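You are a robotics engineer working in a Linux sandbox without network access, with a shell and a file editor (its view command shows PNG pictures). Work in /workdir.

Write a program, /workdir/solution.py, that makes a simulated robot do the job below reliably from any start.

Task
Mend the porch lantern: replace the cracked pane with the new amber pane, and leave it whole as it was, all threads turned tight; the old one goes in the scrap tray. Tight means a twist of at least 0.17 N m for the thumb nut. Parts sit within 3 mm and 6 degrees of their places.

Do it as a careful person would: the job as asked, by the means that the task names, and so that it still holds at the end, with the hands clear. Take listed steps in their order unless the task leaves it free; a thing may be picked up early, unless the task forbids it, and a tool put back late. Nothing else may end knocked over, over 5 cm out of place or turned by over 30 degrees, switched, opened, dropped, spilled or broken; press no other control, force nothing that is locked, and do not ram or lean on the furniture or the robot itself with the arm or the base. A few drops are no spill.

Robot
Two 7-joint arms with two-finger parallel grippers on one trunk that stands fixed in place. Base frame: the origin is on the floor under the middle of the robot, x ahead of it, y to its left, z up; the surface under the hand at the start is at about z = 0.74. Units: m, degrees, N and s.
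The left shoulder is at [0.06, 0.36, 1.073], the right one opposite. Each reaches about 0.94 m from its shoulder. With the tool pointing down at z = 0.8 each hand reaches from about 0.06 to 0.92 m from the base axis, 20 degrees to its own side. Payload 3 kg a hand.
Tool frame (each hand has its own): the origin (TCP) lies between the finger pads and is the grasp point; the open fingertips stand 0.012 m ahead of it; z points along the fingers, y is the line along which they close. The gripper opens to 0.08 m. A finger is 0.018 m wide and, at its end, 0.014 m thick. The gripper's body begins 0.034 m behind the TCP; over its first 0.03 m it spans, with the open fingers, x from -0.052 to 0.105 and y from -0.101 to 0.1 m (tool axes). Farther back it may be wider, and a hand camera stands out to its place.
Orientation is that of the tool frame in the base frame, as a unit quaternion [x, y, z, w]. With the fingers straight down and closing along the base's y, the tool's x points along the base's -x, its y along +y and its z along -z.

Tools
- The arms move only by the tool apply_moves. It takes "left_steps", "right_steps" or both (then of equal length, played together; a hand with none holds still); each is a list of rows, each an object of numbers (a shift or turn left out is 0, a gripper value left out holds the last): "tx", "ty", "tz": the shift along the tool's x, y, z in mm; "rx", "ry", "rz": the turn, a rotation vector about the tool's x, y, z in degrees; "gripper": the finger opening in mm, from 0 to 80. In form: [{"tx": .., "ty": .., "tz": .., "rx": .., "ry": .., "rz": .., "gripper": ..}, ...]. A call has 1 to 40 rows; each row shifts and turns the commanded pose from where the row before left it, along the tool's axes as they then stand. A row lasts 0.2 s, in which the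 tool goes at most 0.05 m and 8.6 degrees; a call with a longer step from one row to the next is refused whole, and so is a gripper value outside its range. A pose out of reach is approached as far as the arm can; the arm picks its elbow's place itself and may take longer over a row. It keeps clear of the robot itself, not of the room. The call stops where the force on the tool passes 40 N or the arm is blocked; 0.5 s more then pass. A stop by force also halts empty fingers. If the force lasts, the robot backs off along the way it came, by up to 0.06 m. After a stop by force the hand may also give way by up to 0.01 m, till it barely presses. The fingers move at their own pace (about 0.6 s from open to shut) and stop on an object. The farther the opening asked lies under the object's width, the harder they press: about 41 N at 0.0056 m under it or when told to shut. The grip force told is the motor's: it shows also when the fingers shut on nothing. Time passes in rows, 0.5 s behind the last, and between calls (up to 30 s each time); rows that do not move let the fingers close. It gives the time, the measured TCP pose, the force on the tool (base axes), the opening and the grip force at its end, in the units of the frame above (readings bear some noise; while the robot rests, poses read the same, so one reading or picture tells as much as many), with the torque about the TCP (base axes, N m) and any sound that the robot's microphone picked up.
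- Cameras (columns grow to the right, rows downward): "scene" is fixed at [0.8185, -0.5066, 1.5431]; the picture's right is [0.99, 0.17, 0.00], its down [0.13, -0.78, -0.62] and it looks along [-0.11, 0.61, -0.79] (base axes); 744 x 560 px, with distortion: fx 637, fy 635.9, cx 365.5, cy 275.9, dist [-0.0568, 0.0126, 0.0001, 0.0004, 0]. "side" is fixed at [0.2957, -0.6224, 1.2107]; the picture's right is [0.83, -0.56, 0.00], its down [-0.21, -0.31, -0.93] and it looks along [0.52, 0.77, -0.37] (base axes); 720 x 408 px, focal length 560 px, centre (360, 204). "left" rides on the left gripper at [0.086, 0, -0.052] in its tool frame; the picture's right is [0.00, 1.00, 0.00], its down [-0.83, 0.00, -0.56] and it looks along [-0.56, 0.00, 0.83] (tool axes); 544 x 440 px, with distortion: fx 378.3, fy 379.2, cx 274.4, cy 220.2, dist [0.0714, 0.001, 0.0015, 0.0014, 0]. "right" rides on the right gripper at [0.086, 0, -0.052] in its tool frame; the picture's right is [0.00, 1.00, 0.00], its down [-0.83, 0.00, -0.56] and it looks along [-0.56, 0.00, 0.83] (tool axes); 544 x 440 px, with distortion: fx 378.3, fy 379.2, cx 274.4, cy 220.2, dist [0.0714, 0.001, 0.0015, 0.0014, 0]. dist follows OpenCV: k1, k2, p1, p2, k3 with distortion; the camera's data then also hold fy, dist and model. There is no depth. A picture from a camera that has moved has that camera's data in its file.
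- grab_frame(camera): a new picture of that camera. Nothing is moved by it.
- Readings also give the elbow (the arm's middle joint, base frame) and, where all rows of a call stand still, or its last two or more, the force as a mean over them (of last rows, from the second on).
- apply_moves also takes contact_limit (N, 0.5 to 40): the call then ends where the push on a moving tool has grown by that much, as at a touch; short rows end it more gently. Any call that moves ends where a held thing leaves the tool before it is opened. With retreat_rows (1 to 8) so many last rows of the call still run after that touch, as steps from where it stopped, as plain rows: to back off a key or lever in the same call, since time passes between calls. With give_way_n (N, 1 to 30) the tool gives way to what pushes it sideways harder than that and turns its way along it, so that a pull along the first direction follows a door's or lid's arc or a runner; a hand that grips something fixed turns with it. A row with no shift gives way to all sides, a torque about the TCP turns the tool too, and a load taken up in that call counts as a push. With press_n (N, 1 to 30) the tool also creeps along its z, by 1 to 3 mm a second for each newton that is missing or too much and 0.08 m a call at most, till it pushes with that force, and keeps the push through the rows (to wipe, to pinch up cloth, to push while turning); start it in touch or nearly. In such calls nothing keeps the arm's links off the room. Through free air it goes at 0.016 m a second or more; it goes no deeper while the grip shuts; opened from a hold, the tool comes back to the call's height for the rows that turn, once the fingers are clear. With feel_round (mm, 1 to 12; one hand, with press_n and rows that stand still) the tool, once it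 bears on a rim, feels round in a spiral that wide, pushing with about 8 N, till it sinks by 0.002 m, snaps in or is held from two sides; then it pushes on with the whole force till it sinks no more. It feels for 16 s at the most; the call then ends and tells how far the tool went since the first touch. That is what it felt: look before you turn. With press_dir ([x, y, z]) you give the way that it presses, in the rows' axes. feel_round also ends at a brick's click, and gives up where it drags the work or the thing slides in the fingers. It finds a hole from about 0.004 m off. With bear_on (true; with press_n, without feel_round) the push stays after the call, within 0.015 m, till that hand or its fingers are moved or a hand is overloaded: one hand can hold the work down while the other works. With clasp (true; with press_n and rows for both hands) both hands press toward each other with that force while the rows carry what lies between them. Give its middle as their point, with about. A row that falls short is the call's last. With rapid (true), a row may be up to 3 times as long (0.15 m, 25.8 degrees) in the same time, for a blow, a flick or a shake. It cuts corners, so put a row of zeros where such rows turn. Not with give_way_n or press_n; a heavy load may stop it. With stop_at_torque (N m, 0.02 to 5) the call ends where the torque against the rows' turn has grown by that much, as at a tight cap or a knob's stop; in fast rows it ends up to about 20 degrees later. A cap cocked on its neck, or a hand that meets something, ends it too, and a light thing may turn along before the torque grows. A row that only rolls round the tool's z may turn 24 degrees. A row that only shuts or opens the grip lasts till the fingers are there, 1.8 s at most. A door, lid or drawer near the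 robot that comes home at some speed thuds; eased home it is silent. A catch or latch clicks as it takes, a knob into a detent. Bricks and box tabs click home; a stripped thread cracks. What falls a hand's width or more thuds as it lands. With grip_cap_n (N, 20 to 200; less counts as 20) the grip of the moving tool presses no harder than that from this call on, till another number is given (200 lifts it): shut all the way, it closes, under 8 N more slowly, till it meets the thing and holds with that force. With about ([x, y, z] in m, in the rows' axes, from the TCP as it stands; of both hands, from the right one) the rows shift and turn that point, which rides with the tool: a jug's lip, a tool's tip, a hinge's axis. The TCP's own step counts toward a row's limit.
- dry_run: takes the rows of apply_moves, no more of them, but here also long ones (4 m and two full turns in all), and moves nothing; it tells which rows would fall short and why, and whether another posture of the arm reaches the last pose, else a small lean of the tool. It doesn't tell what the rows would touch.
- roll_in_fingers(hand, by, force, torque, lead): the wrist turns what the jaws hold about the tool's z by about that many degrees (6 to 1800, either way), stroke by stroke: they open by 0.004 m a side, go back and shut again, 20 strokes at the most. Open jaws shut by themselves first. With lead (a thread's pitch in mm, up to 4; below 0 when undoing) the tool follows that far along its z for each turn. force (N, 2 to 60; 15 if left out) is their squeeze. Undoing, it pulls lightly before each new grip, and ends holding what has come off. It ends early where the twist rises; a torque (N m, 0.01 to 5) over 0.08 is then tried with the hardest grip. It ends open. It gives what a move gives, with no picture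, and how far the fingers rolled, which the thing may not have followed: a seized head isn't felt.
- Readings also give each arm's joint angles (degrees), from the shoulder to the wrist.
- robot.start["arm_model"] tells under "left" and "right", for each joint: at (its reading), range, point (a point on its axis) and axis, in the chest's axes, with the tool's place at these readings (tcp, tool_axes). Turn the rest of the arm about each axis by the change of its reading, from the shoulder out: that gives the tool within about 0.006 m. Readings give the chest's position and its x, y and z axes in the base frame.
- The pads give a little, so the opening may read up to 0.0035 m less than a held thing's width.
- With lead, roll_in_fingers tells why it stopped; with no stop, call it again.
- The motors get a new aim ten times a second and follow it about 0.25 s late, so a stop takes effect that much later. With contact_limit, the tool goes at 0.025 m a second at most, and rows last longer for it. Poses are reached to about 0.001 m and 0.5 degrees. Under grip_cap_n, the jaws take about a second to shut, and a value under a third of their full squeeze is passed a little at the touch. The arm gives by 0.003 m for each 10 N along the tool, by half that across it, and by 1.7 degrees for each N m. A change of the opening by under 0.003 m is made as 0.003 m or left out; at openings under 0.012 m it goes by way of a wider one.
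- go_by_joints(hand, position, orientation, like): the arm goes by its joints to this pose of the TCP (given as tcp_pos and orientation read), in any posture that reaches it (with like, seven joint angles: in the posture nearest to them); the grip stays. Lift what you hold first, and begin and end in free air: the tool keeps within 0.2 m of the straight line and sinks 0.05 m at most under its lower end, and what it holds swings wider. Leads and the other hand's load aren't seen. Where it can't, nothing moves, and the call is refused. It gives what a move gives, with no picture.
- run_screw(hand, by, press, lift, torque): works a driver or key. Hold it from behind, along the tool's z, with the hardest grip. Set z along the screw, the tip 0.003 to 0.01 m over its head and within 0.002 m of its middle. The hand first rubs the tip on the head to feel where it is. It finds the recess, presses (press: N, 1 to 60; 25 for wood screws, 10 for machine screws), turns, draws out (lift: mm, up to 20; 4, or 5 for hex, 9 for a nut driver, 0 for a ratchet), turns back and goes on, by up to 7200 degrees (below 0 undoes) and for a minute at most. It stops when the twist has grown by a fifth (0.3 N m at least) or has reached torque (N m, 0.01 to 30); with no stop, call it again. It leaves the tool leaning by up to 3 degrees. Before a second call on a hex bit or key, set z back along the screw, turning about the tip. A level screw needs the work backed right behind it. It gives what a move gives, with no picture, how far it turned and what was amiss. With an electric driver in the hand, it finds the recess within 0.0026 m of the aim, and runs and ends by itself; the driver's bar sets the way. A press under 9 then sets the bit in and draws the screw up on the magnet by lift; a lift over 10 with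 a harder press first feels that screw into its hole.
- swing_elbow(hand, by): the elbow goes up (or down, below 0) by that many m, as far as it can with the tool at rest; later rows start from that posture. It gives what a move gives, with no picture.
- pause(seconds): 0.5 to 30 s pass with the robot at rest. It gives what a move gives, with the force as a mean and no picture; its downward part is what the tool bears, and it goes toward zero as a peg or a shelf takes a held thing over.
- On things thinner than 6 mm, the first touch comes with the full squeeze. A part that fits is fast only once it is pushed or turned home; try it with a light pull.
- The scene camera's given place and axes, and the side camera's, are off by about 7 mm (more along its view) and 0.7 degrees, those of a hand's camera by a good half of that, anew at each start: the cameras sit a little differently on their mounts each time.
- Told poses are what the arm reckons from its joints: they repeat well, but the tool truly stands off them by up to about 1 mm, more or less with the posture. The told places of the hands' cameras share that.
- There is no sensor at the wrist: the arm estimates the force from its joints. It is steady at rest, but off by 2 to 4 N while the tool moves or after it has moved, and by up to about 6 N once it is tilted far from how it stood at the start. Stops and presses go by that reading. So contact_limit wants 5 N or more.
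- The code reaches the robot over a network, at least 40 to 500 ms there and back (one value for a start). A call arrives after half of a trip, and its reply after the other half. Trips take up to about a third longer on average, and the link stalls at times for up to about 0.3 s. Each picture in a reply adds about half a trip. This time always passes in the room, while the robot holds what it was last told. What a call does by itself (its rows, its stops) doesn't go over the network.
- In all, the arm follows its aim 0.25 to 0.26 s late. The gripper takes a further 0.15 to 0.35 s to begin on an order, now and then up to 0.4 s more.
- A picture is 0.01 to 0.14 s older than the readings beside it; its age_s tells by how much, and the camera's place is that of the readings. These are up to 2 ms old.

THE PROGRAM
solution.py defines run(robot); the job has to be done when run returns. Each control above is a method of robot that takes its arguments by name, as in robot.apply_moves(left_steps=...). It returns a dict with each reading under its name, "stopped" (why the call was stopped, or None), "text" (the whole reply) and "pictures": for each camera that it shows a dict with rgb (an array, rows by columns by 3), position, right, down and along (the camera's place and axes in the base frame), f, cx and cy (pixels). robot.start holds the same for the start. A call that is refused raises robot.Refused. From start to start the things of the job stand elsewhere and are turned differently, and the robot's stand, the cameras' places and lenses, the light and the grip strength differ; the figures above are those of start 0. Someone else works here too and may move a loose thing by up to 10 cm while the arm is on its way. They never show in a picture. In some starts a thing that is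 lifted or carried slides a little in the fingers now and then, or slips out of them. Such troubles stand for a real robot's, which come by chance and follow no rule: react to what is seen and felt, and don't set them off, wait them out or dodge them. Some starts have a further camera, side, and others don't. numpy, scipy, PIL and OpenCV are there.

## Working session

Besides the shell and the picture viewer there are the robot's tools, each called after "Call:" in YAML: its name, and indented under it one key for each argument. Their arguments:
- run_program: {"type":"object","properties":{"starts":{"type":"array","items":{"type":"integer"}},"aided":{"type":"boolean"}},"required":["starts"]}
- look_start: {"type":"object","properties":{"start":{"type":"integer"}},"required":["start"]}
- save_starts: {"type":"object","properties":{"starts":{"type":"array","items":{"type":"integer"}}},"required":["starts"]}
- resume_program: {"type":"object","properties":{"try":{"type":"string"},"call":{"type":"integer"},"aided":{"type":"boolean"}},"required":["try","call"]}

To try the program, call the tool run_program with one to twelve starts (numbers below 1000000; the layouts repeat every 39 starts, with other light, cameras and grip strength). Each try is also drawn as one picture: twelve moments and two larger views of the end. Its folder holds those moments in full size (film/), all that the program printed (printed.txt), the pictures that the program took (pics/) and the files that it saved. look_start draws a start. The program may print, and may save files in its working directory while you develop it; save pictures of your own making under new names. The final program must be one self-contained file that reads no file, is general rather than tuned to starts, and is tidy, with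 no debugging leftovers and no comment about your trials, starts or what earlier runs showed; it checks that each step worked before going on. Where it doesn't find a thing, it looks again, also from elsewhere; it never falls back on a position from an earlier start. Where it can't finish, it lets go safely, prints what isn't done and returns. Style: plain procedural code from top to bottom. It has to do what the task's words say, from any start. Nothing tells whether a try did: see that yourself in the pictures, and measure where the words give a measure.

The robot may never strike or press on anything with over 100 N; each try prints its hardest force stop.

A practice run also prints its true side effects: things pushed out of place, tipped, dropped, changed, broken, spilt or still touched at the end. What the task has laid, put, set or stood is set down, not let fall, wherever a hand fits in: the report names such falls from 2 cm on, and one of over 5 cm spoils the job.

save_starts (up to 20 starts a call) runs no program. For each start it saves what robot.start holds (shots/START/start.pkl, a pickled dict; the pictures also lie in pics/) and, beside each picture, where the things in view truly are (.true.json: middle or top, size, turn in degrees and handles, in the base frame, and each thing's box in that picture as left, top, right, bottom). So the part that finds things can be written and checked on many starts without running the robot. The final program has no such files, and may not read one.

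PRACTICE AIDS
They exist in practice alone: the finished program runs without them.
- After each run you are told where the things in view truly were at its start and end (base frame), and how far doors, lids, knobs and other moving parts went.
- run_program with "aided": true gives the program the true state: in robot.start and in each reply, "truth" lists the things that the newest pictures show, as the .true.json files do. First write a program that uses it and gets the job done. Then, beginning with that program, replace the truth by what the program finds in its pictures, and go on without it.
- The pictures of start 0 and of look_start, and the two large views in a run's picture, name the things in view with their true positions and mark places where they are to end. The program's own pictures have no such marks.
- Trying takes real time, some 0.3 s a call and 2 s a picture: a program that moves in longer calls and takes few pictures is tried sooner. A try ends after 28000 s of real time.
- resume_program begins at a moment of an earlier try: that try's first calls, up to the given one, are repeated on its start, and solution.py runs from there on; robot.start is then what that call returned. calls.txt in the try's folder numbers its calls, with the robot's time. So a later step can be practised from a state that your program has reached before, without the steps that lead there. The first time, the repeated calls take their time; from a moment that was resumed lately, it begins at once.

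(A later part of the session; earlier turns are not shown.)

Call:
run_program:
  starts: [1]
  aided: true

```text
start 1: the program ran to its end; ended at 148 s after 81 calls; force stops 2, the hardest at 40 N; side effects: none; picture: runs/004_start1/film.png
truly, at the start (base frame, m): amber pane middle [0.634, 0.169, 0.807], turned -22.0 degrees; amber pane middle [0.678, -0.001, 0.817], turned 0.0 degrees; amber pane middle [0.724, 0.045, 0.817], turned 90.0 degrees; amber pane middle [0.678, 0.091, 0.817], turned -180.0 degrees; lantern roof middle [0.678, 0.045, 0.905], turned -90.0 degrees; thumb nut middle [0.632, 0.091, 0.889], turned -90.0 degrees; thumb nut middle [0.724, -0.001, 0.889], turned -90.0 degrees; cracked pane middle [0.632, 0.045, 0.817], turned -90.0 degrees; scrap tray top [0.708, -0.19, 0.744], turned -90.0 degrees; aluminum fence middle [0.698, 0.417, 0.766], turned 0.0 degrees; pine blank middle [0.698, 0.333, 0.749], turned 0.0 degrees; stop peg middle [0.658, 0.468, 0.767], turned -90.0 degrees; pane stand middle [0.635, 0.172, 0.755], turned -22.0 degrees; peg holder middle [0.698, 0.44, 0.75], turned -90.0 degrees; stop peg middle [0.738, 0.468, 0.767], turned -90.0 degrees; scrap tray middle [0.708, -0.19, 0.752], turned -90.0 degrees
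truly, at the end (base frame, m): amber pane middle [0.531, 0.207, 0.807], turned -28.0 degrees; amber pane middle [0.723, 0.009, 0.817], turned 72.0 degrees; amber pane middle [0.636, 0.038, 0.817], turned -108.0 degrees; lantern roof middle [0.679, 0.023, 0.905], turned -18.0 degrees; thumb nut middle [0.622, -0.007, 0.889], turned 168.0 degrees; thumb nut middle [0.737, 0.053, 0.889], turned -18.0 degrees; cracked pane middle [0.666, -0.02, 0.817], turned -18.0 degrees; scrap tray top [0.708, -0.19, 0.744], turned -90.0 degrees; lantern frame middle [0.679, 0.023, 0.815], turned -18.0 degrees; pane stand middle [0.532, 0.211, 0.755], turned -28.0 degrees; pine blank middle [0.698, 0.333, 0.749], turned 0.0 degrees; lantern leaflet middle [0.923, -0.052, 0.873], turned -89.0 degrees; scrap tray middle [0.708, -0.19, 0.752], turned -90.0 degrees; aluminum fence middle [0.698, 0.417, 0.766], turned 0.0 degrees; peg holder middle [0.698, 0.44, 0.75], turned -90.0 degrees; stop peg middle [0.658, 0.468, 0.767], turned -90.0 degrees
k t 107.0 p [0.6307, 0.0887, 0.9006] yaw 85.2 F [-2.1, 0.8, -1.1] T [-0.24, -0.33, 0.05] w 0.034 0.0 j7 -209.0 None None
grip left 0: w 0.0 gf 29.3 F [-1.9, 0.6, -0.9] T [-0.21, -0.31, 0.04] p [0.6307, 0.0886, 0.9006]
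stroke8 t 111.9 p [0.6307, 0.0894, 0.9005] yaw 13.8 F [-1.6, 0.3, -1.9] T [-0.1, -0.25, 0.1] w 0.0 29.2 j7 77.6 None None
    [('thumb nut', [0.622, -0.007, 0.889], 168.0, 0), ('thumb nut', [0.737, 0.053, 0.889], -18.0, 0), ('lantern roof', [0.679, 0.023, 0.905], -18.0, 0)]
grip left 34: w 0.034 gf 0.1 F [-2.0, 0.0, -2.3] T [-0.06, -0.31, 0.07] p [0.6306, 0.0894, 0.9005]
back t 117.3 p [0.6309, 0.0891, 0.9014] yaw 85.4 F [-1.9, 0.6, -1.3] T [-0.22, -0.18, 0.02] w 0.034 0.1 j7 -209.1 None None
grip left 0: w 0.0 gf 29.5 F [-1.8, 0.5, -1.2] T [-0.22, -0.17, 0.02] p [0.6309, 0.0889, 0.9014]
stroke9 t 122.3 p [0.6309, 0.0886, 0.9016] yaw 14.0 F [-0.1, 0.0, -0.4] T [0.04, -0.01, 0.1] w 0.0 29.8 j7 77.8 None None
    [('thumb nut', [0.622, -0.007, 0.889], 168.0, 0), ('thumb nut', [0.737, 0.053, 0.889], -18.0, 0), ('lantern roof', [0.679, 0.023, 0.905], -18.0, 0)]
grip left 34: w 0.034 gf 0.1 F [-0.6, 0.0, -0.2] T [-0.01, -0.12, 0.14] p [0.6306, 0.089, 0.9018]
back t 127.6 p [0.6312, 0.0898, 0.9024] yaw 85.4 F [-1.3, 1.6, -2.3] T [-0.36, -0.14, 0.02] w 0.034 0.0 j7 -208.9 None None
grip left 0: w 0.0 gf 29.7 F [-1.1, 1.3, -2.3] T [-0.32, -0.12, 0.03] p [0.631, 0.0897, 0.9026]
stroke10 t 132.3 p [0.6314, 0.0898, 0.9022] yaw 14.0 F [-2.3, 0.2, -0.1] T [-0.08, -0.26, 0.12] w 0.0 29.7 j7 77.9 None None
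    [('thumb nut', [0.622, -0.007, 0.889], 168.0, 0), ('thumb nut', [0.737, 0.053, 0.889], -18.0, 0), ('lantern roof', [0.679, 0.023, 0.905], -18.0, 0)]
grip left 34: w 0.034 gf 0.0 F [-1.9, 0.1, -0.4] T [0.0, -0.18, 0.17] p [0.6313, 0.0894, 0.9025]
back t 137.8 p [0.6309, 0.0892, 0.9033] yaw 85.5 F [-2.3, -0.5, -0.6] T [0.01, -0.24, -0.09] w 0.034 0.1 j7 -208.8 None None
grip left 0: w 0.0 gf 29.6 F [-2.3, -0.6, -0.6] T [0.01, -0.24, -0.1] p [0.6309, 0.0891, 0.9033]
stroke11 t 142.5 p [0.6304, 0.089, 0.903] yaw 14.0 F [-1.8, 1.4, -0.8] T [-0.23, -0.36, 0.04] w 0.0 28.9 j7 77.9 None None
    [('thumb nut', [0.622, -0.007, 0.889], 168.0, 0), ('thumb nut', [0.737, 0.053, 0.889], -18.0, 0), ('lantern roof', [0.679, 0.023, 0.905], -18.0, 0)]
grip left 34: w 0.034 gf 0.2 F [-2.2, 0.9, -0.8] T [-0.08, -0.44, 0.1] p [0.6308, 0.0893, 0.9032]
back t 147.9 p [0.6314, 0.0896, 0.9041] yaw 85.4 F [-3.0, 0.3, -3.0] T [0.03, -0.3, -0.02] w 0.034 0.0 j7 -208.9 None None
```

```bash
cd /workdir; d=$(ls -d runs/* | tail -1); echo $d; grep -v -E '^(right_|chest|left_elbow)' $d/printed.txt | cut -c1-260
```

```text
runs/004_start1
move right t=1.5 to [ 0.5  -0.35  1.15] err mm [ 0.  -1.1  0.1] deg [0.1 0.  0.1] F [0.7, 0.9, -0.4] w 0.0799 pics []
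move left t=4.1 to [0.632 0.091 0.96 ] err mm [-0.3  0.1 -0.2] deg [ 0.1 -0.1 -0.3] F [-2.3, 1.0, -0.3] w 0.0363 pics []
move left t=5.7 to [0.632  0.091  0.8995] err mm [-0.4 -0.7  0.8] deg [ 0.  -0.2 -0.1] F [-2.0, 0.6, -0.7] w 0.0363 pics []
grip left 0: w 0.0221 gf 37.9 F [-2.6, 0.8, -0.7] T [-0.08, -0.19, 0.05] p [0.6317, 0.0905, 0.9001]
clock: 8.8
left_tcp_pos: [0.6318, 0.0904, 0.9]
left_orientation: [0.498, 0.867, -0.001, 0.002]
left_wrist_force: [-8.5, 4.1, 14.5]
left_mean force: [-7.87, 3.74, 13.02]
left_ft_torque: [-0.16, -0.05, 0.0]
left_gripper_width: 0.0221
left_grasp_force: 38.1
left_joint angles: [14.8, 26.8, 11.2, 108.6, -6.9, 45.1, -30.1]
left joints allow a turn about the tool's z of: [210.0, -180.0]
brk t 10.1 p [0.6322, 0.0899, 0.8997] yaw -56.9 F [-6.3, 3.2, 14.5] T [-0.1, -0.14, 0.08] w 0.0215 38.2 j7 -27.4 None None
    [('thumb nut', [0.632, 0.091, 0.889], -81.0, 0), ('thumb nut', [0.724, -0.001, 0.889], -90.0, 0), ('lantern roof', [0.678, 0.045, 0.905], -90.0, 0)]
brk t 11.8 p [0.6324, 0.0899, 0.8996] yaw -53.6 F [-5.5, 1.9, 14.4] T [-0.05, -0.14, -0.02] w 0.0215 37.5 j7 -24.5 None None
brk t 13.0 p [0.6325, 0.0899, 0.8996] yaw -50.9 F [-6.1, 1.5, 12.7] T [-0.24, -0.24, -0.06] w 0.0215 37.5 j7 -21.9 None None
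brk t 14.3 p [0.6326, 0.0899, 0.8995] yaw -47.9 F [-6.8, 2.6, 15.3] T [-0.1, -0.39, 0.01] w 0.0215 38.1 j7 -19.1 None None
    [('thumb nut', [0.632, 0.091, 0.889], -71.0, 0), ('thumb nut', [0.724, -0.001, 0.889], -90.0, 0), ('lantern roof', [0.678, 0.045, 0.905], -90.0, 0)]
brk t 16.0 p [0.6328, 0.0899, 0.8994] yaw -45.0 F [-6.8, 1.0, 16.7] T [0.0, -0.17, 0.06] w 0.0215 37.8 j7 -16.4 None None
brk t 17.3 p [0.6329, 0.09, 0.8993] yaw -41.9 F [-4.5, -0.2, 14.2] T [0.05, -0.31, 0.06] w 0.0215 38.0 j7 -13.5 None None
brk t 18.5 p [0.633, 0.09, 0.8993] yaw -38.8 F [-4.3, 0.1, 14.6] T [0.1, -0.2, -0.15] w 0.0215 37.8 j7 -10.5 None None
    [('thumb nut', [0.632, 0.091, 0.889], -62.0, 0), ('thumb nut', [0.724, -0.001, 0.889], -90.0, 0), ('lantern roof', [0.678, 0.045, 0.905], -90.0, 0)]
brk t 20.4 p [0.6331, 0.09, 0.8992] yaw -36.1 F [-4.3, 1.9, 14.1] T [-0.09, -0.33, 0.12] w 0.0215 37.9 j7 -8.0 None None
brk t 21.6 p [0.6332, 0.09, 0.8992] yaw -32.6 F [-5.4, 2.5, 13.7] T [-0.14, -0.41, 0.03] w 0.0215 38.2 j7 -4.8 None None
brk t 22.9 p [0.6332, 0.0901, 0.8991] yaw -29.9 F [-5.0, 1.3, 14.6] T [0.01, -0.29, -0.02] w 0.0215 38.8 j7 -2.4 None None
    [('thumb nut', [0.632, 0.091, 0.889], -53.0, 0), ('thumb nut', [0.724, -0.001, 0.889], -90.0, 0), ('lantern roof', [0.678, 0.045, 0.905], -90.0, 0)]
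grip left 34: w 0.0337 gf 0.0 F [-2.7, 0.9, 0.7] T [-0.14, -0.33, 0.0] p [0.6333, 0.0902, 0.8991]
move left t=27.3 to [0.632 0.091 0.899] err mm [-1.6 -1.  -4.9] deg [ 0.4  0.2 -0. ] F [1.7, -0.7, 4.5] w 0.0337 pics []
grip left 0: w 0.0218 gf 37.9 F [-0.1, 0.3, 4.8] T [-0.01, -0.16, -0.02] p [0.6316, 0.091, 0.8944]
stroke0 t 32.4 p [0.6314, 0.0941, 0.8948] yaw 133.2 F [-1.6, 3.8, 9.3] T [0.15, -0.05, 0.0] w 0.0218 38.5 j7 118.8 None None
    [('thumb nut', [0.631, 0.094, 0.889], 156.0, 0), ('thumb nut', [0.69, 0.21, 0.889], 18.0, 0), ('lantern roof', [0.66, 0.152, 0.905], 18.0, 0)]
grip left 34: w 0.0333 gf 0.1 F [-1.8, -2.4, 0.9] T [-0.03, 0.04, 0.01] p [0.6312, 0.0937, 0.8951]
STOPPED stopped in row 4 (left hand): the force on the tool passed its limit at 40 N (the readings are from after the stop); the commanded pose is now the measured one
back t 36.4 p [0.6308, 0.0898, 0.8946] yaw 80.0 F [-2.1, 2.0, -0.3] T [-0.3, -0.18, 0.11] w 0.0337 0.0 j7 66.7 stopped in row 4 (left hand): the force on the tool passed its limit at 40 N (the readings are from after the stop); the commanded pose is now the me
grip left 0: w 0.0224 gf 38.2 F [-1.8, 1.3, -1.0] T [-0.22, -0.18, 0.1] p [0.6308, 0.0898, 0.8946]
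stroke1 t 40.1 p [0.6313, 0.0906, 0.8945] yaw 133.8 F [-3.2, 2.8, -1.3] T [-0.1, -0.32, 0.06] w 0.0215 38.1 j7 118.7 None None
    [('thumb nut', [0.628, 0.094, 0.889], -158.0, 0), ('thumb nut', [0.689, 0.209, 0.889], 17.0, 0), ('lantern roof', [0.659, 0.151, 0.905], 17.0, 0)]
grip left 34: w 0.0333 gf 0.1 F [-2.4, -1.1, -2.3] T [-0.11, -0.37, 0.07] p [0.6303, 0.0894, 0.8946]
back t 45.5 p [0.6316, 0.0905, 0.8966] yaw -154.3 F [-2.7, 1.6, 2.5] T [-0.37, -0.6, 0.25] w 0.0337 0.1 j7 -167.3 None None
grip left 0: w 0.0 gf 29.1 F [-1.9, 1.0, 2.5] T [-0.37, -0.58, 0.32] p [0.6314, 0.0903, 0.8964]
STOPPED stopped in row 3 (left hand): the force on the tool passed its limit at 40 N (the readings are from after the stop); the commanded pose is now the measured one
stroke2 t 48.2 p [0.631, 0.0886, 0.8966] yaw -132.5 F [-2.5, 0.2, -0.5] T [-0.19, -0.18, 0.04] w 0.0 4.9 j7 -145.6 stopped in row 3 (left hand): the force on the tool passed its limit at 40 N (the readings are from after the stop); the commanded pose is now th
    [('thumb nut', [0.622, -0.007, 0.889], 167.0, 0), ('thumb nut', [0.737, 0.053, 0.889], -18.0, 0), ('lantern roof', [0.679, 0.023, 0.905], -18.0, 0)]
grip left 34: w 0.034 gf 0.0 F [-2.7, 0.0, -1.0] T [-0.17, -0.18, 0.03] p [0.6311, 0.0885, 0.8968]
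back t 55.2 p [0.6305, 0.0881, 0.8968] yaw 85.4 F [-1.6, 1.3, -1.4] T [-0.16, -0.31, 0.09] w 0.034 0.0 j7 -208.8 None None
grip left 0: w 0.0 gf 29.4 F [-1.1, 0.5, -2.0] T [-0.08, -0.25, 0.13] p [0.631, 0.089, 0.8971]
stroke3 t 60.8 p [0.631, 0.0889, 0.8972] yaw 13.9 F [-0.8, 1.2, -2.0] T [-0.17, -0.18, 0.09] w 0.0 29.2 j7 77.9 None None
    [('thumb nut', [0.622, -0.007, 0.889], 168.0, 0), ('thumb nut', [0.737, 0.053, 0.889], -18.0, 0), ('lantern roof', [0.679, 0.023, 0.905], -18.0, 0)]
grip left 34: w 0.034 gf 0.1 F [-0.6, 1.1, -2.5] T [-0.18, -0.13, 0.08] p [0.6308, 0.0887, 0.8974]
back t 66.2 p [0.6307, 0.0891, 0.8976] yaw 85.5 F [-3.0, 0.4, -2.0] T [-0.04, -0.31, 0.14] w 0.034 0.0 j7 -208.7 None None
grip left 0: w 0.0 gf 29.5 F [-3.2, 0.6, -1.8] T [-0.07, -0.34, 0.09] p [0.6306, 0.089, 0.8976]
stroke4 t 70.9 p [0.6309, 0.0892, 0.8976] yaw 13.8 F [-2.5, 0.4, -2.2] T [-0.07, -0.21, 0.06] w 0.0 28.8 j7 77.6 None None
    [('thumb nut', [0.622, -0.007, 0.889], 168.0, 0), ('thumb nut', [0.737, 0.053, 0.889], -18.0, 0), ('lantern roof', [0.679, 0.023, 0.905], -18.0, 0)]
grip left 34: w 0.034 gf 0.1 F [-2.3, 0.8, -1.9] T [-0.21, -0.11, 0.13] p [0.6307, 0.0891, 0.898]
back t 76.3 p [0.6307, 0.0888, 0.8985] yaw 85.2 F [-0.9, 0.6, -1.6] T [0.03, -0.19, 0.12] w 0.034 0.0 j7 -208.9 None None
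grip left 0: w 0.0 gf 29.6 F [-1.1, 0.4, -1.6] T [0.03, -0.21, 0.12] p [0.6306, 0.0887, 0.8985]
stroke5 t 81.2 p [0.6311, 0.0893, 0.8985] yaw 14.1 F [-3.7, 0.9, -0.1] T [-0.09, -0.42, -0.01] w 0.0 29.5 j7 78.0 None None
    [('thumb nut', [0.622, -0.007, 0.889], 168.0, 0), ('thumb nut', [0.737, 0.053, 0.889], -18.0, 0), ('lantern roof', [0.679, 0.023, 0.905], -18.0, 0)]
grip left 34: w 0.034 gf 0.1 F [-2.7, 0.4, -0.9] T [-0.07, -0.31, 0.06] p [0.6311, 0.0892, 0.8985]
back t 86.8 p [0.6304, 0.0892, 0.8992] yaw 85.4 F [-0.8, 0.4, -2.5] T [-0.13, -0.19, -0.04] w 0.034 0.0 j7 -208.8 None None
grip left 0: w 0.0 gf 30.2 F [-0.9, 0.3, -2.4] T [-0.13, -0.21, -0.05] p [0.6304, 0.089, 0.8992]
stroke6 t 91.5 p [0.6307, 0.0893, 0.8995] yaw 13.9 F [-1.2, 0.4, -0.5] T [-0.01, -0.13, 0.02] w 0.0 29.3 j7 77.7 None None
    [('thumb nut', [0.622, -0.007, 0.889], 168.0, 0), ('thumb nut', [0.737, 0.053, 0.889], -18.0, 0), ('lantern roof', [0.679, 0.023, 0.905], -18.0, 0)]
grip left 34: w 0.034 gf 0.1 F [-2.0, 0.6, -1.6] T [-0.02, -0.22, 0.01] p [0.6306, 0.0892, 0.8994]
back t 96.9 p [0.6307, 0.0886, 0.9003] yaw 85.5 F [-3.0, -1.7, -1.6] T [0.09, -0.31, 0.13] w 0.034 0.1 j7 -208.8 None None
grip left 0: w 0.0 gf 29.8 F [-2.9, -1.8, -1.5] T [0.09, -0.3, 0.12] p [0.6307, 0.0885, 0.9004]
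stroke7 t 101.6 p [0.6305, 0.0885, 0.8999] yaw 14.1 F [-1.2, 0.2, -0.4] T [-0.05, -0.2, 0.15] w 0.0 29.8 j7 78.0 None None
    [('thumb nut', [0.622, -0.007, 0.889], 168.0, 0), ('thumb nut', [0.737, 0.053, 0.889], -18.0, 0), ('lantern roof', [0.679, 0.023, 0.905], -18.0, 0)]
grip left 34: w 0.034 gf 0.0 F [-0.9, 0.5, -0.6] T [-0.07, -0.1, 0.17] p [0.6309, 0.0887, 0.9002]
back t 107.0 p [0.6307, 0.0887, 0.9006] yaw 85.2 F [-2.1, 0.8, -1.1] T [-0.24, -0.33, 0.05] w 0.034 0.0 j7 -209.0 None None
grip left 0: w 0.0 gf 29.3 F [-1.9, 0.6, -0.9] T [-0.21, -0.31, 0.04] p [0.6307, 0.0886, 0.9006]
stroke8 t 111.9 p [0.6307, 0.0894, 0.9005] yaw 13.8 F [-1.6, 0.3, -1.9] T [-0.1, -0.25, 0.1] w 0.0 29.2 j7 77.6 None None
    [('thumb nut', [0.622, -0.007, 0.889], 168.0, 0), ('thumb nut', [0.737, 0.053, 0.889], -18.0, 0), ('lantern roof', [0.679, 0.023, 0.905], -18.0, 0)]
grip left 34: w 0.034 gf 0.1 F [-2.0, 0.0, -2.3] T [-0.06, -0.31, 0.07] p [0.6306, 0.0894, 0.9005]
back t 117.3 p [0.6309, 0.0891, 0.9014] yaw 85.4 F [-1.9, 0.6, -1.3] T [-0.22, -0.18, 0.02] w 0.034 0.1 j7 -209.1 None None
grip left 0: w 0.0 gf 29.5 F [-1.8, 0.5, -1.2] T [-0.22, -0.17, 0.02] p [0.6309, 0.0889, 0.9014]
stroke9 t 122.3 p [0.6309, 0.0886, 0.9016] yaw 14.0 F [-0.1, 0.0, -0.4] T [0.04, -0.01, 0.1] w 0.0 29.8 j7 77.8 None None
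    [('thumb nut', [0.622, -0.007, 0.889], 168.0, 0), ('thumb nut', [0.737, 0.053, 0.889], -18.0, 0), ('lantern roof', [0.679, 0.023, 0.905], -18.0, 0)]
grip left 34: w 0.034 gf 0.1 F [-0.6, 0.0, -0.2] T [-0.01, -0.12, 0.14] p [0.6306, 0.089, 0.9018]
back t 127.6 p [0.6312, 0.0898, 0.9024] yaw 85.4 F [-1.3, 1.6, -2.3] T [-0.36, -0.14, 0.02] w 0.034 0.0 j7 -208.9 None None
grip left 0: w 0.0 gf 29.7 F [-1.1, 1.3, -2.3] T [-0.32, -0.12, 0.03] p [0.631, 0.0897, 0.9026]
stroke10 t 132.3 p [0.6314, 0.0898, 0.9022] yaw 14.0 F [-2.3, 0.2, -0.1] T [-0.08, -0.26, 0.12] w 0.0 29.7 j7 77.9 None None
    [('thumb nut', [0.622, -0.007, 0.889], 168.0, 0), ('thumb nut', [0.737, 0.053, 0.889], -18.0, 0), ('lantern roof', [0.679, 0.023, 0.905], -18.0, 0)]
grip left 34: w 0.034 gf 0.0 F [-1.9, 0.1, -0.4] T [0.0, -0.18, 0.17] p [0.6313, 0.0894, 0.9025]
back t 137.8 p [0.6309, 0.0892, 0.9033] yaw 85.5 F [-2.3, -0.5, -0.6] T [0.01, -0.24, -0.09] w 0.034 0.1 j7 -208.8 None None
grip left 0: w 0.0 gf 29.6 F [-2.3, -0.6, -0.6] T [0.01, -0.24, -0.1] p [0.6309, 0.0891, 0.9033]
stroke11 t 142.5 p [0.6304, 0.089, 0.903] yaw 14.0 F [-1.8, 1.4, -0.8] T [-0.23, -0.36, 0.04] w 0.0 28.9 j7 77.9 None None
    [('thumb nut', [0.622, -0.007, 0.889], 168.0, 0), ('thumb nut', [0.737, 0.053, 0.889], -18.0, 0), ('lantern roof', [0.679, 0.023, 0.905], -18.0, 0)]
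grip left 34: w 0.034 gf 0.2 F [-2.2, 0.9, -0.8] T [-0.08, -0.44, 0.1] p [0.6308, 0.0893, 0.9032]
back t 147.9 p [0.6314, 0.0896, 0.9041] yaw 85.4 F [-3.0, 0.3, -3.0] T [0.03, -0.3, -0.02] w 0.034 0.0 j7 -208.9 None None
```

```bash
cd /workdir; cat > dev/base.py <<'E'
import numpy as np, cv2, pickle, time
from scipy.spatial.transform import Rotation as Rot
S={}; CMD={}
def init(robot):
    S['robot']=robot; S['r']=robot.start
    if 'left_tcp_pos' not in robot.start: note(robot.pause(seconds=0.5))
    for h in ('left','right'): CMD[h]=pose(h)
def down(yaw=0.0):
    return Rot.from_euler('z',yaw,degrees=True).as_matrix()@np.diag([-1.,1,-1])
def pose(h):
    r=S['r']; return np.array(r[h+'_tcp_pos'],float), Rot.from_quat(r[h+'_orientation']).as_matrix()
def note(r,show=False):
    S['r']=r
    if show: print(r['text'])
    elif r.get('stopped'): print('STOPPED',r['stopped'][:150])
    if 'sound' in r['text']: print([l for l in r['text'].split('\n') if 'sound' in l])
    return r
def play(h,rows,**kw):
    rows=[{k:float(v) for k,v in o.items()} for o in rows]
    for i in range(0,len(rows),40):
        r=note(S['robot'].apply_moves(**{h+'_steps':rows[i:i+40]},**kw))
        if r['stopped']:
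            CMD[h]=pose(h); return r
        p,R=CMD[h]
        for o in rows[i:i+40]:
            p=p+R@np.array([o.get(k,0) for k in('tx','ty','tz')])/1000
            R=R@Rot.from_rotvec([o.get(k,0) for k in('rx','ry','rz')],degrees=True).as_matrix()
        CMD[h]=(p,R)
    return r
def rows_to(p0,R0,p1,R1,step=0.04,turn=8.0):
    rv=Rot.from_matrix(R0.T@R1).as_rotvec()
    n=max(1,int(np.ceil(max(np.linalg.norm(p1-p0)/step,np.degrees(np.linalg.norm(rv))/turn))))
    out=[];R=R0
    for i in range(n):
        t=R.T@(p1-p0)/n*1000; r=np.degrees(rv)/n
        out.append(dict(tx=t[0],ty=t[1],tz=t[2],rx=r[0],ry=r[1],rz=r[2]))
        R=R@Rot.from_rotvec(rv/n).as_matrix()
    return out
def st(h,tag=''):
    r=S['r']; p,R=pose(h)
    print(f"{tag} t{r['clock']} p{r[h+'_tcp_pos']} d{np.round((p-CMD[h][0])*1000,1)} yaw {np.degrees(np.arctan2(-R[1,0],-R[0,0])):.1f} F{r[h+'_wrist_force']} Tz{r[h+'_ft_torque'][2]} w{r[h+'_gripper_width']} g{r[h+'_grasp_force']} j7 {r[h+'_joint angles'][6]}")
def move(h,p,R=None,step=0.04,turn=8.0,grip=None,tag=None,**kw):
    p0,R0=CMD[h]; R=R0 if R is None else R
    rows=rows_to(p0,R0,np.array(p,float),R,step,turn)
    if grip is not None: rows[0]['gripper']=grip
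    r=play(h,rows,**kw)
    if tag: st(h,tag)
    return r
def shift(h,d,**kw): return move(h,CMD[h][0]+np.array(d),**kw)
def grip(h,w,**kw): return play(h,[dict(gripper=w)],**kw)
def spin(h,deg,dz=0.0,rate=24,**kw):
    n=int(np.ceil(abs(deg)/rate))
    return play(h,[dict(rz=-deg/n,tz=-dz*1000/n)]*n,**kw)
def snap(c,name):
    r=S['robot'].grab_frame(camera=c)
    pickle.dump({**S['r'],**r},open(f'{name}.pkl','wb'))
    return r
def truth(r,name):
    return [t for t in r.get('truth',[]) if t['name']==name and 'centre' in t]
def tr(c,*names):
    r=S['robot'].grab_frame(camera=c)
    print('   ',' '.join(f"{t['name'].split()[-1]}{t['centre']}y{t['yaw']:.0f}t{t['tilt']}" for n in names for t in truth(r,n)))
    return r
E
cat > dev/e3.py <<'E'
def run(robot):
    init(robot)
    h='left'
    move('right',[0.5,-0.35,1.15],down(0))
    move(h,[0.678,0.045,0.99],down(0),grip=50)
    move(h,[0.678,0.045,0.916],step=0.02,tag='knob')
    grip(h,0); st(h,'gripped'); snap(h,'knob')
    shift(h,[0,0,0.006],step=0.004,tag='lift'); robot.pause(seconds=1); tr('scene','lantern roof')
    shift(h,[-0.2,0,0],step=0.02,tag='carried'); tr('scene','lantern roof')
    shift(h,[0,0,-0.0065],step=0.004,tag='down')
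    grip(h,50); shift(h,[0,0,0.06])
    r=tr(h,'lantern roof','thumb nut')
    n=np.array(sorted(t['centre'] for t in truth(r,'thumb nut'))[0])
    move(h,[n[0],n[1],0.96],grip=34)
    spin(h,-216)
    move(h,[n[0],n[1],0.8995],step=0.02,tag='at nut')
    for k in range(13):
        grip(h,0)
        if k==0:
            shift(h,[0,0,-0.0045],step=0.003,tag='press')
            spin(h,48,rate=8); st(h,'broke')
            spin(h,24,dz=0.0045)
            spin(h,216,dz=0.0006)
        else: spin(h,288,dz=0.0008)
        st(h,'stroke%d'%k)
        tr('left','thumb nut')
        grip(h,34)
        spin(h,-288)
    snap(h,'end')
E
cat dev/base.py dev/e3.py > solution.py
```

```text
(no output)
```

Call:
run_program:
  starts: [1]
  aided: true

```text
start 1: the program crashed; ended at 31 s after 21 calls; force stops 0; side effects: lantern frame was pushed out of place; lantern nut0 is still touched; picture: runs/005_start1/film.png
truly, at the start (base frame, m): amber pane middle [0.634, 0.169, 0.807], turned -22.0 degrees; amber pane middle [0.678, -0.001, 0.817], turned 0.0 degrees; amber pane middle [0.724, 0.045, 0.817], turned 90.0 degrees; amber pane middle [0.678, 0.091, 0.817], turned -180.0 degrees; lantern roof middle [0.678, 0.045, 0.905], turned -90.0 degrees; thumb nut middle [0.632, 0.091, 0.889], turned -90.0 degrees; thumb nut middle [0.724, -0.001, 0.889], turned -90.0 degrees; cracked pane middle [0.632, 0.045, 0.817], turned -90.0 degrees; scrap tray top [0.708, -0.19, 0.744], turned -90.0 degrees; aluminum fence middle [0.698, 0.417, 0.766], turned 0.0 degrees; pine blank middle [0.698, 0.333, 0.749], turned 0.0 degrees; stop peg middle [0.658, 0.468, 0.767], turned -90.0 degrees; pane stand middle [0.635, 0.172, 0.755], turned -22.0 degrees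; peg holder middle [0.698, 0.44, 0.75], turned -90.0 degrees; stop peg middle [0.738, 0.468, 0.767], turned -90.0 degrees; scrap tray middle [0.708, -0.19, 0.752], turned -90.0 degrees
truly, at the end (base frame, m): amber pane middle [0.634, 0.169, 0.807], turned -22.0 degrees; amber pane middle [0.478, 0.0, 0.817], turned 0.0 degrees; amber pane middle [0.524, 0.046, 0.817], turned 90.0 degrees; lantern roof middle [0.478, 0.046, 0.905], turned -90.0 degrees; thumb nut middle [0.432, 0.092, 0.889], turned -43.0 degrees; thumb nut middle [0.524, 0.0, 0.889], turned -90.0 degrees; cracked pane middle [0.432, 0.046, 0.817], turned -90.0 degrees; scrap tray top [0.708, -0.19, 0.744], turned -90.0 degrees; lantern frame middle [0.478, 0.046, 0.815], turned -90.0 degrees; pane stand middle [0.635, 0.172, 0.755], turned -22.0 degrees; pine blank middle [0.698, 0.333, 0.749], turned 0.0 degrees; scrap tray middle [0.708, -0.19, 0.752], turned -90.0 degrees; aluminum fence middle [0.698, 0.417, 0.766], turned 0.0 degrees
knob t5.9 p[0.6779, 0.0447, 0.9168] d[-0.1 -0.3  0.8] yaw 0.1 F[-1.4, -0.3, -0.2] Tz0.02 w0.0502 g0.0 j7 30.7
gripped t7.9 p[0.6782, 0.0451, 0.9161] d[0.2 0.1 0.1] yaw -0.0 F[-1.1, -0.1, -0.2] Tz0.05 w0.033 g37.9 j7 30.6
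lift t9.7 p[0.6777, 0.0456, 0.9194] d[-0.3  0.6 -2.6] yaw -0.0 F[-0.6, -0.9, -9.5] Tz-0.05 w0.033 g38.0 j7 30.6
    roof[0.678, 0.045, 0.909]y-90t0
carried t14.9 p[0.4781, 0.0458, 0.9226] d[0.1 0.8 0.6] yaw -0.0 F[-0.1, 0.3, -8.2] Tz0.01 w0.033 g39.0 j7 39.1
    roof[0.478, 0.046, 0.911]y-90t0
down t16.7 p[0.4773, 0.0457, 0.9162] d[-0.7  0.7  0.7] yaw -0.0 F[-0.7, 0.6, -8.1] Tz0.15 w0.033 g38.6 j7 39.3
    roof[0.477, 0.046, 0.905]y-90t0 nut[0.431, 0.092, 0.889]y-90t0 nut[0.524, 0.0, 0.889]y-90t0
at nut t25.6 p[0.4309, 0.0924, 0.8998] d[-0.1  0.4  0.3] yaw 144.1 F[-1.8, 0.9, 0.5] Tz-0.06 w0.034 g0.0 j7 -180.3
press t28.0 p[0.4309, 0.0924, 0.8999] d[-0.1  0.4  4.9] yaw 144.1 F[-4.3, 3.3, 10.0] Tz-0.05 w0.0228 g38.2 j7 -180.3
broke t30.1 p[0.4307, 0.0916, 0.9001] d[-0.3 -0.4  5.1] yaw -168.2 F[-5.0, 3.5, 9.2] Tz0.09 w0.0228 g38.3 j7 -132.0
Traceback (most recent call last):
  File "solution.py", line 85, in run
    spin(h,24,dz=0.0045)
    ~~~~^^^^^^^^^^^^^^^^
  File "solution.py", line 53, in spin
    return play(h,[dict(rz=-deg/n,tz=-dz*1000/n)]*n,**kw)
  File "solution.py", line 21, in play
    r=note(S['robot'].apply_moves(**{h+'_steps':rows[i:i+40]},**kw))
           ~~~~~~~~~~~~~~~~~~~~~~^^^^^^^^^^^^^^^^^^^^^^^^^^^^^^^^^^
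Refused: row 1 steps farther than a row can; nothing moved
```

```bash
cd /workdir; python3 - <<'E'
s=open('dev/base.py').read()
s=s.replace("""    return play(h,[dict(rz=-deg/n,tz=-dz*1000/n)]*n,**kw)""","""    rows=[dict(rz=-deg/n)]*n
    if dz: rows.insert(n//2,dict(tz=-dz*1000))
    return play(h,rows,**kw)""")
open('dev/base.py','w').write(s)
E
cat dev/base.py dev/e3.py > solution.py
```

```text
(no output)
```

Call:
run_program:
  starts: [1]
  aided: true

```text
start 1: the program ran to its end; ended at 161 s after 86 calls; force stops 0; side effects: lantern frame was pushed out of place; picture: runs/006_start1/film.png
truly, at the start (base frame, m): amber pane middle [0.634, 0.169, 0.807], turned -22.0 degrees; amber pane middle [0.678, -0.001, 0.817], turned 0.0 degrees; amber pane middle [0.724, 0.045, 0.817], turned 90.0 degrees; amber pane middle [0.678, 0.091, 0.817], turned -180.0 degrees; lantern roof middle [0.678, 0.045, 0.905], turned -90.0 degrees; thumb nut middle [0.632, 0.091, 0.889], turned -90.0 degrees; thumb nut middle [0.724, -0.001, 0.889], turned -90.0 degrees; cracked pane middle [0.632, 0.045, 0.817], turned -90.0 degrees; scrap tray top [0.708, -0.19, 0.744], turned -90.0 degrees; aluminum fence middle [0.698, 0.417, 0.766], turned 0.0 degrees; pine blank middle [0.698, 0.333, 0.749], turned 0.0 degrees; stop peg middle [0.658, 0.468, 0.767], turned -90.0 degrees; pane stand middle [0.635, 0.172, 0.755], turned -22.0 degrees; peg holder middle [0.698, 0.44, 0.75], turned -90.0 degrees; stop peg middle [0.738, 0.468, 0.767], turned -90.0 degrees; scrap tray middle [0.708, -0.19, 0.752], turned -90.0 degrees
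truly, at the end (base frame, m): amber pane middle [0.634, 0.169, 0.807], turned -22.0 degrees; amber pane middle [0.478, 0.0, 0.817], turned 0.0 degrees; amber pane middle [0.524, 0.046, 0.817], turned 90.0 degrees; lantern roof middle [0.478, 0.046, 0.905], turned -90.0 degrees; thumb nut middle [0.432, 0.092, 0.895], turned 49.0 degrees; thumb nut middle [0.524, 0.0, 0.889], turned -90.0 degrees; cracked pane middle [0.432, 0.046, 0.817], turned -90.0 degrees; scrap tray top [0.708, -0.19, 0.744], turned -90.0 degrees; lantern frame middle [0.478, 0.046, 0.815], turned -90.0 degrees; pane stand middle [0.635, 0.172, 0.755], turned -22.0 degrees; pine blank middle [0.698, 0.333, 0.749], turned 0.0 degrees; scrap tray middle [0.708, -0.19, 0.752], turned -90.0 degrees; aluminum fence middle [0.698, 0.417, 0.766], turned 0.0 degrees
[-4.4, 2.4, 9.5] Tz-0.04 w0.0228 g38.2 j7 -180.1
broke t30.1 p[0.4321, 0.0909, 0.8999] d[ 0.1 -0.1  4.9] yaw -168.2 F[-4.7, 3.0, 9.7] Tz-0.02 w0.0228 g38.2 j7 -132.0
stroke0 t34.3 p[0.4316, 0.0917, 0.9003] d[-0.4  0.7  0.2] yaw 71.9 F[-1.7, 1.1, -1.0] Tz-0.03 w0.0228 g38.0 j7 108.2
    nut[0.431, 0.091, 0.89]y-163t0 nut[0.524, 0.0, 0.889]y-90t0
stroke1 t44.4 p[0.4321, 0.0914, 0.9012] d[0.1 0.4 0.3] yaw 72.2 F[-1.1, 0.2, -0.7] Tz0.18 w0.0228 g38.3 j7 108.5
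    nut[0.432, 0.092, 0.891]y125t0 nut[0.524, 0.0, 0.889]y-90t0
stroke2 t54.8 p[0.4319, 0.0911, 0.9021] d[-0.1  0.1  0.4] yaw 71.9 F[-3.2, -1.1, -1.4] Tz0.1 w0.0215 g38.1 j7 108.3
    nut[0.432, 0.092, 0.891]y51t0 nut[0.524, 0.0, 0.889]y-90t0
stroke3 t64.9 p[0.4319, 0.0912, 0.9028] d[-0.1  0.2  0.3] yaw 72.0 F[-1.9, 0.7, -2.0] Tz0.09 w0.0231 g38.2 j7 108.7
    nut[0.432, 0.092, 0.892]y-21t0 nut[0.524, 0.0, 0.889]y-90t0
stroke4 t75.0 p[0.4317, 0.0915, 0.9042] d[-0.3  0.5  0.9] yaw 71.9 F[0.0, 1.3, -1.5] Tz0.02 w0.0221 g38.0 j7 108.6
    nut[0.432, 0.091, 0.893]y-93t0 nut[0.524, 0.0, 0.889]y-90t0
stroke5 t85.2 p[0.4319, 0.0913, 0.9042] d[-0.1  0.3  0.1] yaw 72.0 F[-2.3, -0.3, -1.3] Tz0.09 w0.0224 g37.8 j7 108.2
    nut[0.432, 0.092, 0.894]y-166t0 nut[0.524, 0.0, 0.889]y-90t0
stroke6 t95.1 p[0.432, 0.0914, 0.9054] d[0.  0.4 0.5] yaw 72.3 F[-0.7, 0.4, -0.7] Tz0.02 w0.0228 g38.0 j7 108.4
    nut[0.432, 0.092, 0.895]y122t0 nut[0.524, 0.0, 0.889]y-90t0
stroke7 t105.0 p[0.432, 0.0915, 0.9065] d[0.  0.5 0.8] yaw 71.9 F[-1.5, -0.3, -1.0] Tz-0.06 w0.0215 g37.6 j7 108.2
    nut[0.432, 0.092, 0.896]y50t0 nut[0.524, 0.0, 0.889]y-90t0
stroke8 t115.2 p[0.4322, 0.0915, 0.9067] d[0.2 0.5 0.2] yaw 72.0 F[-2.4, 0.3, -1.2] Tz0.02 w0.0228 g37.7 j7 108.3
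    nut[0.432, 0.092, 0.896]y-22t0 nut[0.524, 0.0, 0.889]y-90t0
stroke9 t125.3 p[0.432, 0.0918, 0.9077] d[0.  0.8 0.4] yaw 72.2 F[0.0, -0.2, -0.3] Tz0.16 w0.0224 g37.8 j7 108.3
    nut[0.432, 0.092, 0.896]y-94t0 nut[0.524, 0.0, 0.889]y-90t0
stroke10 t135.4 p[0.4319, 0.0918, 0.9086] d[-0.1  0.8  0.5] yaw 72.2 F[-2.8, -0.6, -2.8] Tz0.17 w0.0221 g38.5 j7 108.4
    nut[0.432, 0.092, 0.895]y-166t0 nut[0.524, 0.0, 0.889]y-90t0
stroke11 t145.3 p[0.4317, 0.0915, 0.9093] d[-0.3  0.5  0.4] yaw 72.0 F[-1.7, 0.7, -0.4] Tz0.16 w0.0228 g37.9 j7 108.2
    nut[0.432, 0.092, 0.895]y121t0 nut[0.524, 0.0, 0.889]y-90t0
stroke12 t155.3 p[0.4318, 0.0913, 0.9101] d[-0.2  0.3  0.4] yaw 72.0 F[-2.6, 1.2, -0.1] Tz0.07 w0.0211 g38.0 j7 108.3
    nut[0.432, 0.092, 0.896]y49t0 nut[0.524, 0.0, 0.889]y-90t0
```

```bash
cd /workdir; cat > dev/e4.py <<'E'
def run(robot):
    init(robot)
    h='left'
    st(h,'start')
    move(h,[0.432,0.0915,0.9055],step=0.01)
    spin(h,216)
    grip(h,0); spin(h,48); st(h,'grip')
    shift(h,[0,0,0.02],step=0.004,tag='lift'); snap(h,'n1')
    move(h,[0.40,0.22,0.93],down(0)); move(h,[0.40,0.22,0.775]); 
    move(h,[0.40,0.22,0.75],contact_limit=6,tag='set'); grip(h,34); shift(h,[0,0,0.05]); snap(h,'n1t'); tr(h,'thumb nut')
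    shift(h,[0,0,0.17])
    n=[0.524,0.0]
    move(h,[n[0],n[1],0.96],grip=34)
    spin(h,-216)
    move(h,[n[0],n[1],0.8995],step=0.02,tag='at nut')
    for k in range(9):
        grip(h,0)
        if k==0:
            shift(h,[0,0,-0.0045],step=0.003,tag='press')
            spin(h,48,rate=8); st(h,'broke')
            spin(h,24,dz=0.0045)
            spin(h,216,dz=0.0006)
        else: spin(h,288,dz=0.0008)
        if k==8: break
        grip(h,34)
        spin(h,-288)
    shift(h,[0,0,0.04],step=0.004,tag='lift'); tr(h,'thumb nut','lantern roof')
    shift(h,[0,0,0.02])
    move(h,[0.46,0.22,0.96],down(0)); move(h,[0.46,0.22,0.775]); 
    move(h,[0.46,0.22,0.75],contact_limit=6,tag='set'); grip(h,50); shift(h,[0,0,0.24])
    move(h,[0.478,0.046,0.99]); snap(h,'roof0')
    move(h,[0.478,0.046,0.916],step=0.02,tag='knob')
    grip(h,0); snap(h,'roof1')
    shift(h,[0,0,0.02],step=0.004,tag='lift'); snap(h,'roof2'); shift(h,[0,0,0.03])
    move(h,[0.43,0.35,0.966]); move(h,[0.43,0.35,0.79]); move(h,[0.43,0.35,0.76],contact_limit=6,tag='set'); grip(h,60)
    shift(h,[0,0,0.22]); tr(h,'lantern roof')
    move(h,[0.478,0.046,0.99]); snap(h,'open0')
    move(h,[0.478,0.046,0.93]); snap(h,'open1')
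    move(h,[0.432,0.046,0.92],down(-90)); snap(h,'open2')
    move(h,[0.432,0.046,0.90],down(-90)); snap(h,'open3')
E
cat dev/base.py dev/e4.py > solution.py; tail -3 runs/006_start1/calls.txt
```

```text
84 157.3 s apply_moves
85 160.6 s apply_moves
86 160.9 s grab_frame
```

Call:
resume_program:
  try: "006_start1"
  call: 85
  aided: true

```text
start 1: the program ran to its end; ended at 322 s after 84 calls; force stops 0; side effects: lantern frame was pushed out of place; picture: runs/007_start1/film.png
truly, at the start (base frame, m): amber pane middle [0.634, 0.169, 0.807], turned -22.0 degrees; amber pane middle [0.678, -0.001, 0.817], turned 0.0 degrees; amber pane middle [0.724, 0.045, 0.817], turned 90.0 degrees; amber pane middle [0.678, 0.091, 0.817], turned -180.0 degrees; lantern roof middle [0.678, 0.045, 0.905], turned -90.0 degrees; thumb nut middle [0.632, 0.091, 0.889], turned -90.0 degrees; thumb nut middle [0.724, -0.001, 0.889], turned -90.0 degrees; cracked pane middle [0.632, 0.045, 0.817], turned -90.0 degrees; scrap tray top [0.708, -0.19, 0.744], turned -90.0 degrees; aluminum fence middle [0.698, 0.417, 0.766], turned 0.0 degrees; pine blank middle [0.698, 0.333, 0.749], turned 0.0 degrees; stop peg middle [0.658, 0.468, 0.767], turned -90.0 degrees; pane stand middle [0.635, 0.172, 0.755], turned -22.0 degrees; peg holder middle [0.698, 0.44, 0.75], turned -90.0 degrees; stop peg middle [0.738, 0.468, 0.767], turned -90.0 degrees; scrap tray middle [0.708, -0.19, 0.752], turned -90.0 degrees
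truly, at the end (base frame, m): amber pane middle [0.634, 0.169, 0.807], turned -22.0 degrees; amber pane middle [0.477, -0.001, 0.817], turned 1.0 degrees; amber pane middle [0.523, 0.046, 0.817], turned 91.0 degrees; amber pane middle [0.477, 0.092, 0.817], turned -180.0 degrees; lantern roof middle [0.429, 0.35, 0.767], turned -89.0 degrees; thumb nut middle [0.399, 0.22, 0.747], turned 50.0 degrees; thumb nut middle [0.46, 0.219, 0.747], turned -92.0 degrees; cracked pane middle [0.431, 0.045, 0.817], turned -89.0 degrees; scrap tray top [0.708, -0.19, 0.744], turned -90.0 degrees; lantern frame middle [0.477, 0.045, 0.815], turned -90.0 degrees; pane stand middle [0.635, 0.172, 0.755], turned -22.0 degrees; scrap tray middle [0.708, -0.19, 0.752], turned -90.0 degrees; pine blank middle [0.698, 0.333, 0.749], turned 0.0 degrees
start t160.6 p[0.4317, 0.0915, 0.9101] d[0. 0. 0.] yaw 143.6 F[-3.0, -1.3, -0.1] Tz0.1 w0.0343 g0.0 j7 -180.5
grip t167.2 p[0.4322, 0.0913, 0.9053] d[ 0.2 -0.2 -0.2] yaw 47.8 F[-3.2, 1.2, 1.4] Tz0.06 w0.0231 g38.1 j7 84.4
lift t169.2 p[0.4321, 0.0915, 0.9252] d[ 0.1  0.  -0.3] yaw 47.9 F[-1.5, -1.3, -5.1] Tz0.06 w0.0228 g38.1 j7 83.5
STOPPED stopped in row 1 (left hand): the force on the tool changed by as much as was asked; the commanded pose now lies on the row's line, as far along as th
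set t175.4 p[0.3992, 0.2204, 0.7573] d[0. 0. 0.] yaw 0.6 F[-2.6, 0.3, -0.2] Tz-0.03 w0.0228 g38.5 j7 23.4
    nut[0.399, 0.22, 0.747]y50t0 nut[0.524, 0.0, 0.889]y-90t0
at nut t188.4 p[0.5231, -0.0002, 0.8999] d[-0.9 -0.2  0.4] yaw 144.4 F[-2.3, 0.3, 0.2] Tz0.11 w0.034 g0.1 j7 -165.9
press t191.9 p[0.5233, -0.0004, 0.8998] d[-0.7 -0.4  4.8] yaw 144.4 F[-5.3, 3.6, 10.2] Tz0.15 w0.0228 g38.0 j7 -165.8
broke t193.9 p[0.5233, -0.0011, 0.8995] d[-0.7 -1.1  4.5] yaw -167.9 F[-5.3, 2.6, 10.2] Tz0.08 w0.0228 g38.5 j7 -121.1
lift t277.1 p[0.5235, -0.0014, 0.9457] d[-0.5 -1.4 -0.8] yaw 72.2 F[-1.3, 0.2, -2.4] Tz-0.02 w0.0231 g38.2 j7 107.0
    nut[0.399, 0.22, 0.747]y50t0 nut[0.523, -0.002, 0.935]y-19t0 roof[0.477, 0.045, 0.905]y-89t0
STOPPED stopped in row 1 (left hand): the force on the tool changed by as much as was asked; the commanded pose now lies on the row's line, as far along as th
set t285.4 p[0.4604, 0.2195, 0.7571] d[0. 0. 0.] yaw -0.3 F[-1.0, 1.2, -0.4] Tz0.11 w0.0231 g38.2 j7 1.9
knob t292.9 p[0.4769, 0.0462, 0.9162] d[-1.1  0.2  0.2] yaw -0.2 F[-1.1, -0.4, -0.6] Tz0.1 w0.0502 g0.0 j7 34.5
lift t296.9 p[0.4771, 0.0462, 0.9362] d[-0.9  0.2  0.2] yaw -0.3 F[-0.9, 0.0, -4.1] Tz0.07 w0.033 g38.1 j7 35.1
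STOPPED stopped in row 1 (left hand): the force on the tool changed by as much as was asked; the commanded pose now lies on the row's line, as far along as th
set t305.1 p[0.4286, 0.3508, 0.7785] d[0. 0. 0.] yaw -0.3 F[-2.2, -0.5, -5.1] Tz0.07 w0.033 g38.3 j7 -24.3
    roof[0.429, 0.35, 0.767]y-89t0
```

```bash
cd /workdir; cat > dev/pk.py <<'E'
import sys,cv2,numpy as np,pickle
out=sys.argv[1]; n=int(sys.argv[2]); sc=float(sys.argv[3]); ims=[]
for f in sys.argv[4:]:
    d=pickle.load(open(f,'rb')); im=list(d['pictures'].values())[0]['rgb'][:,:,::-1]
    im=cv2.resize(im,(int(544*sc),int(440*sc)),interpolation=cv2.INTER_CUBIC if sc>1 else cv2.INTER_AREA)
    cv2.putText(im,f.split('/')[-1][:-4],(5,18),0,0.55,(0,255,255),1); ims.append(im)
while len(ims)%n: ims.append(ims[0]*0)
cv2.imwrite(out,np.vstack([np.hstack(ims[i:i+n]) for i in range(0,len(ims),n)]))
E
python3 dev/pk.py v/t.png 2 1.5 runs/007_start1/open{0,1,2,3}.pkl; python3 dev/pk.py v/t2.png 3 1.0 runs/006_start1/{knob,end}.pkl runs/007_start1/{n1,n1t,roof1,roof2}.pkl
```

```text
(no output)
```

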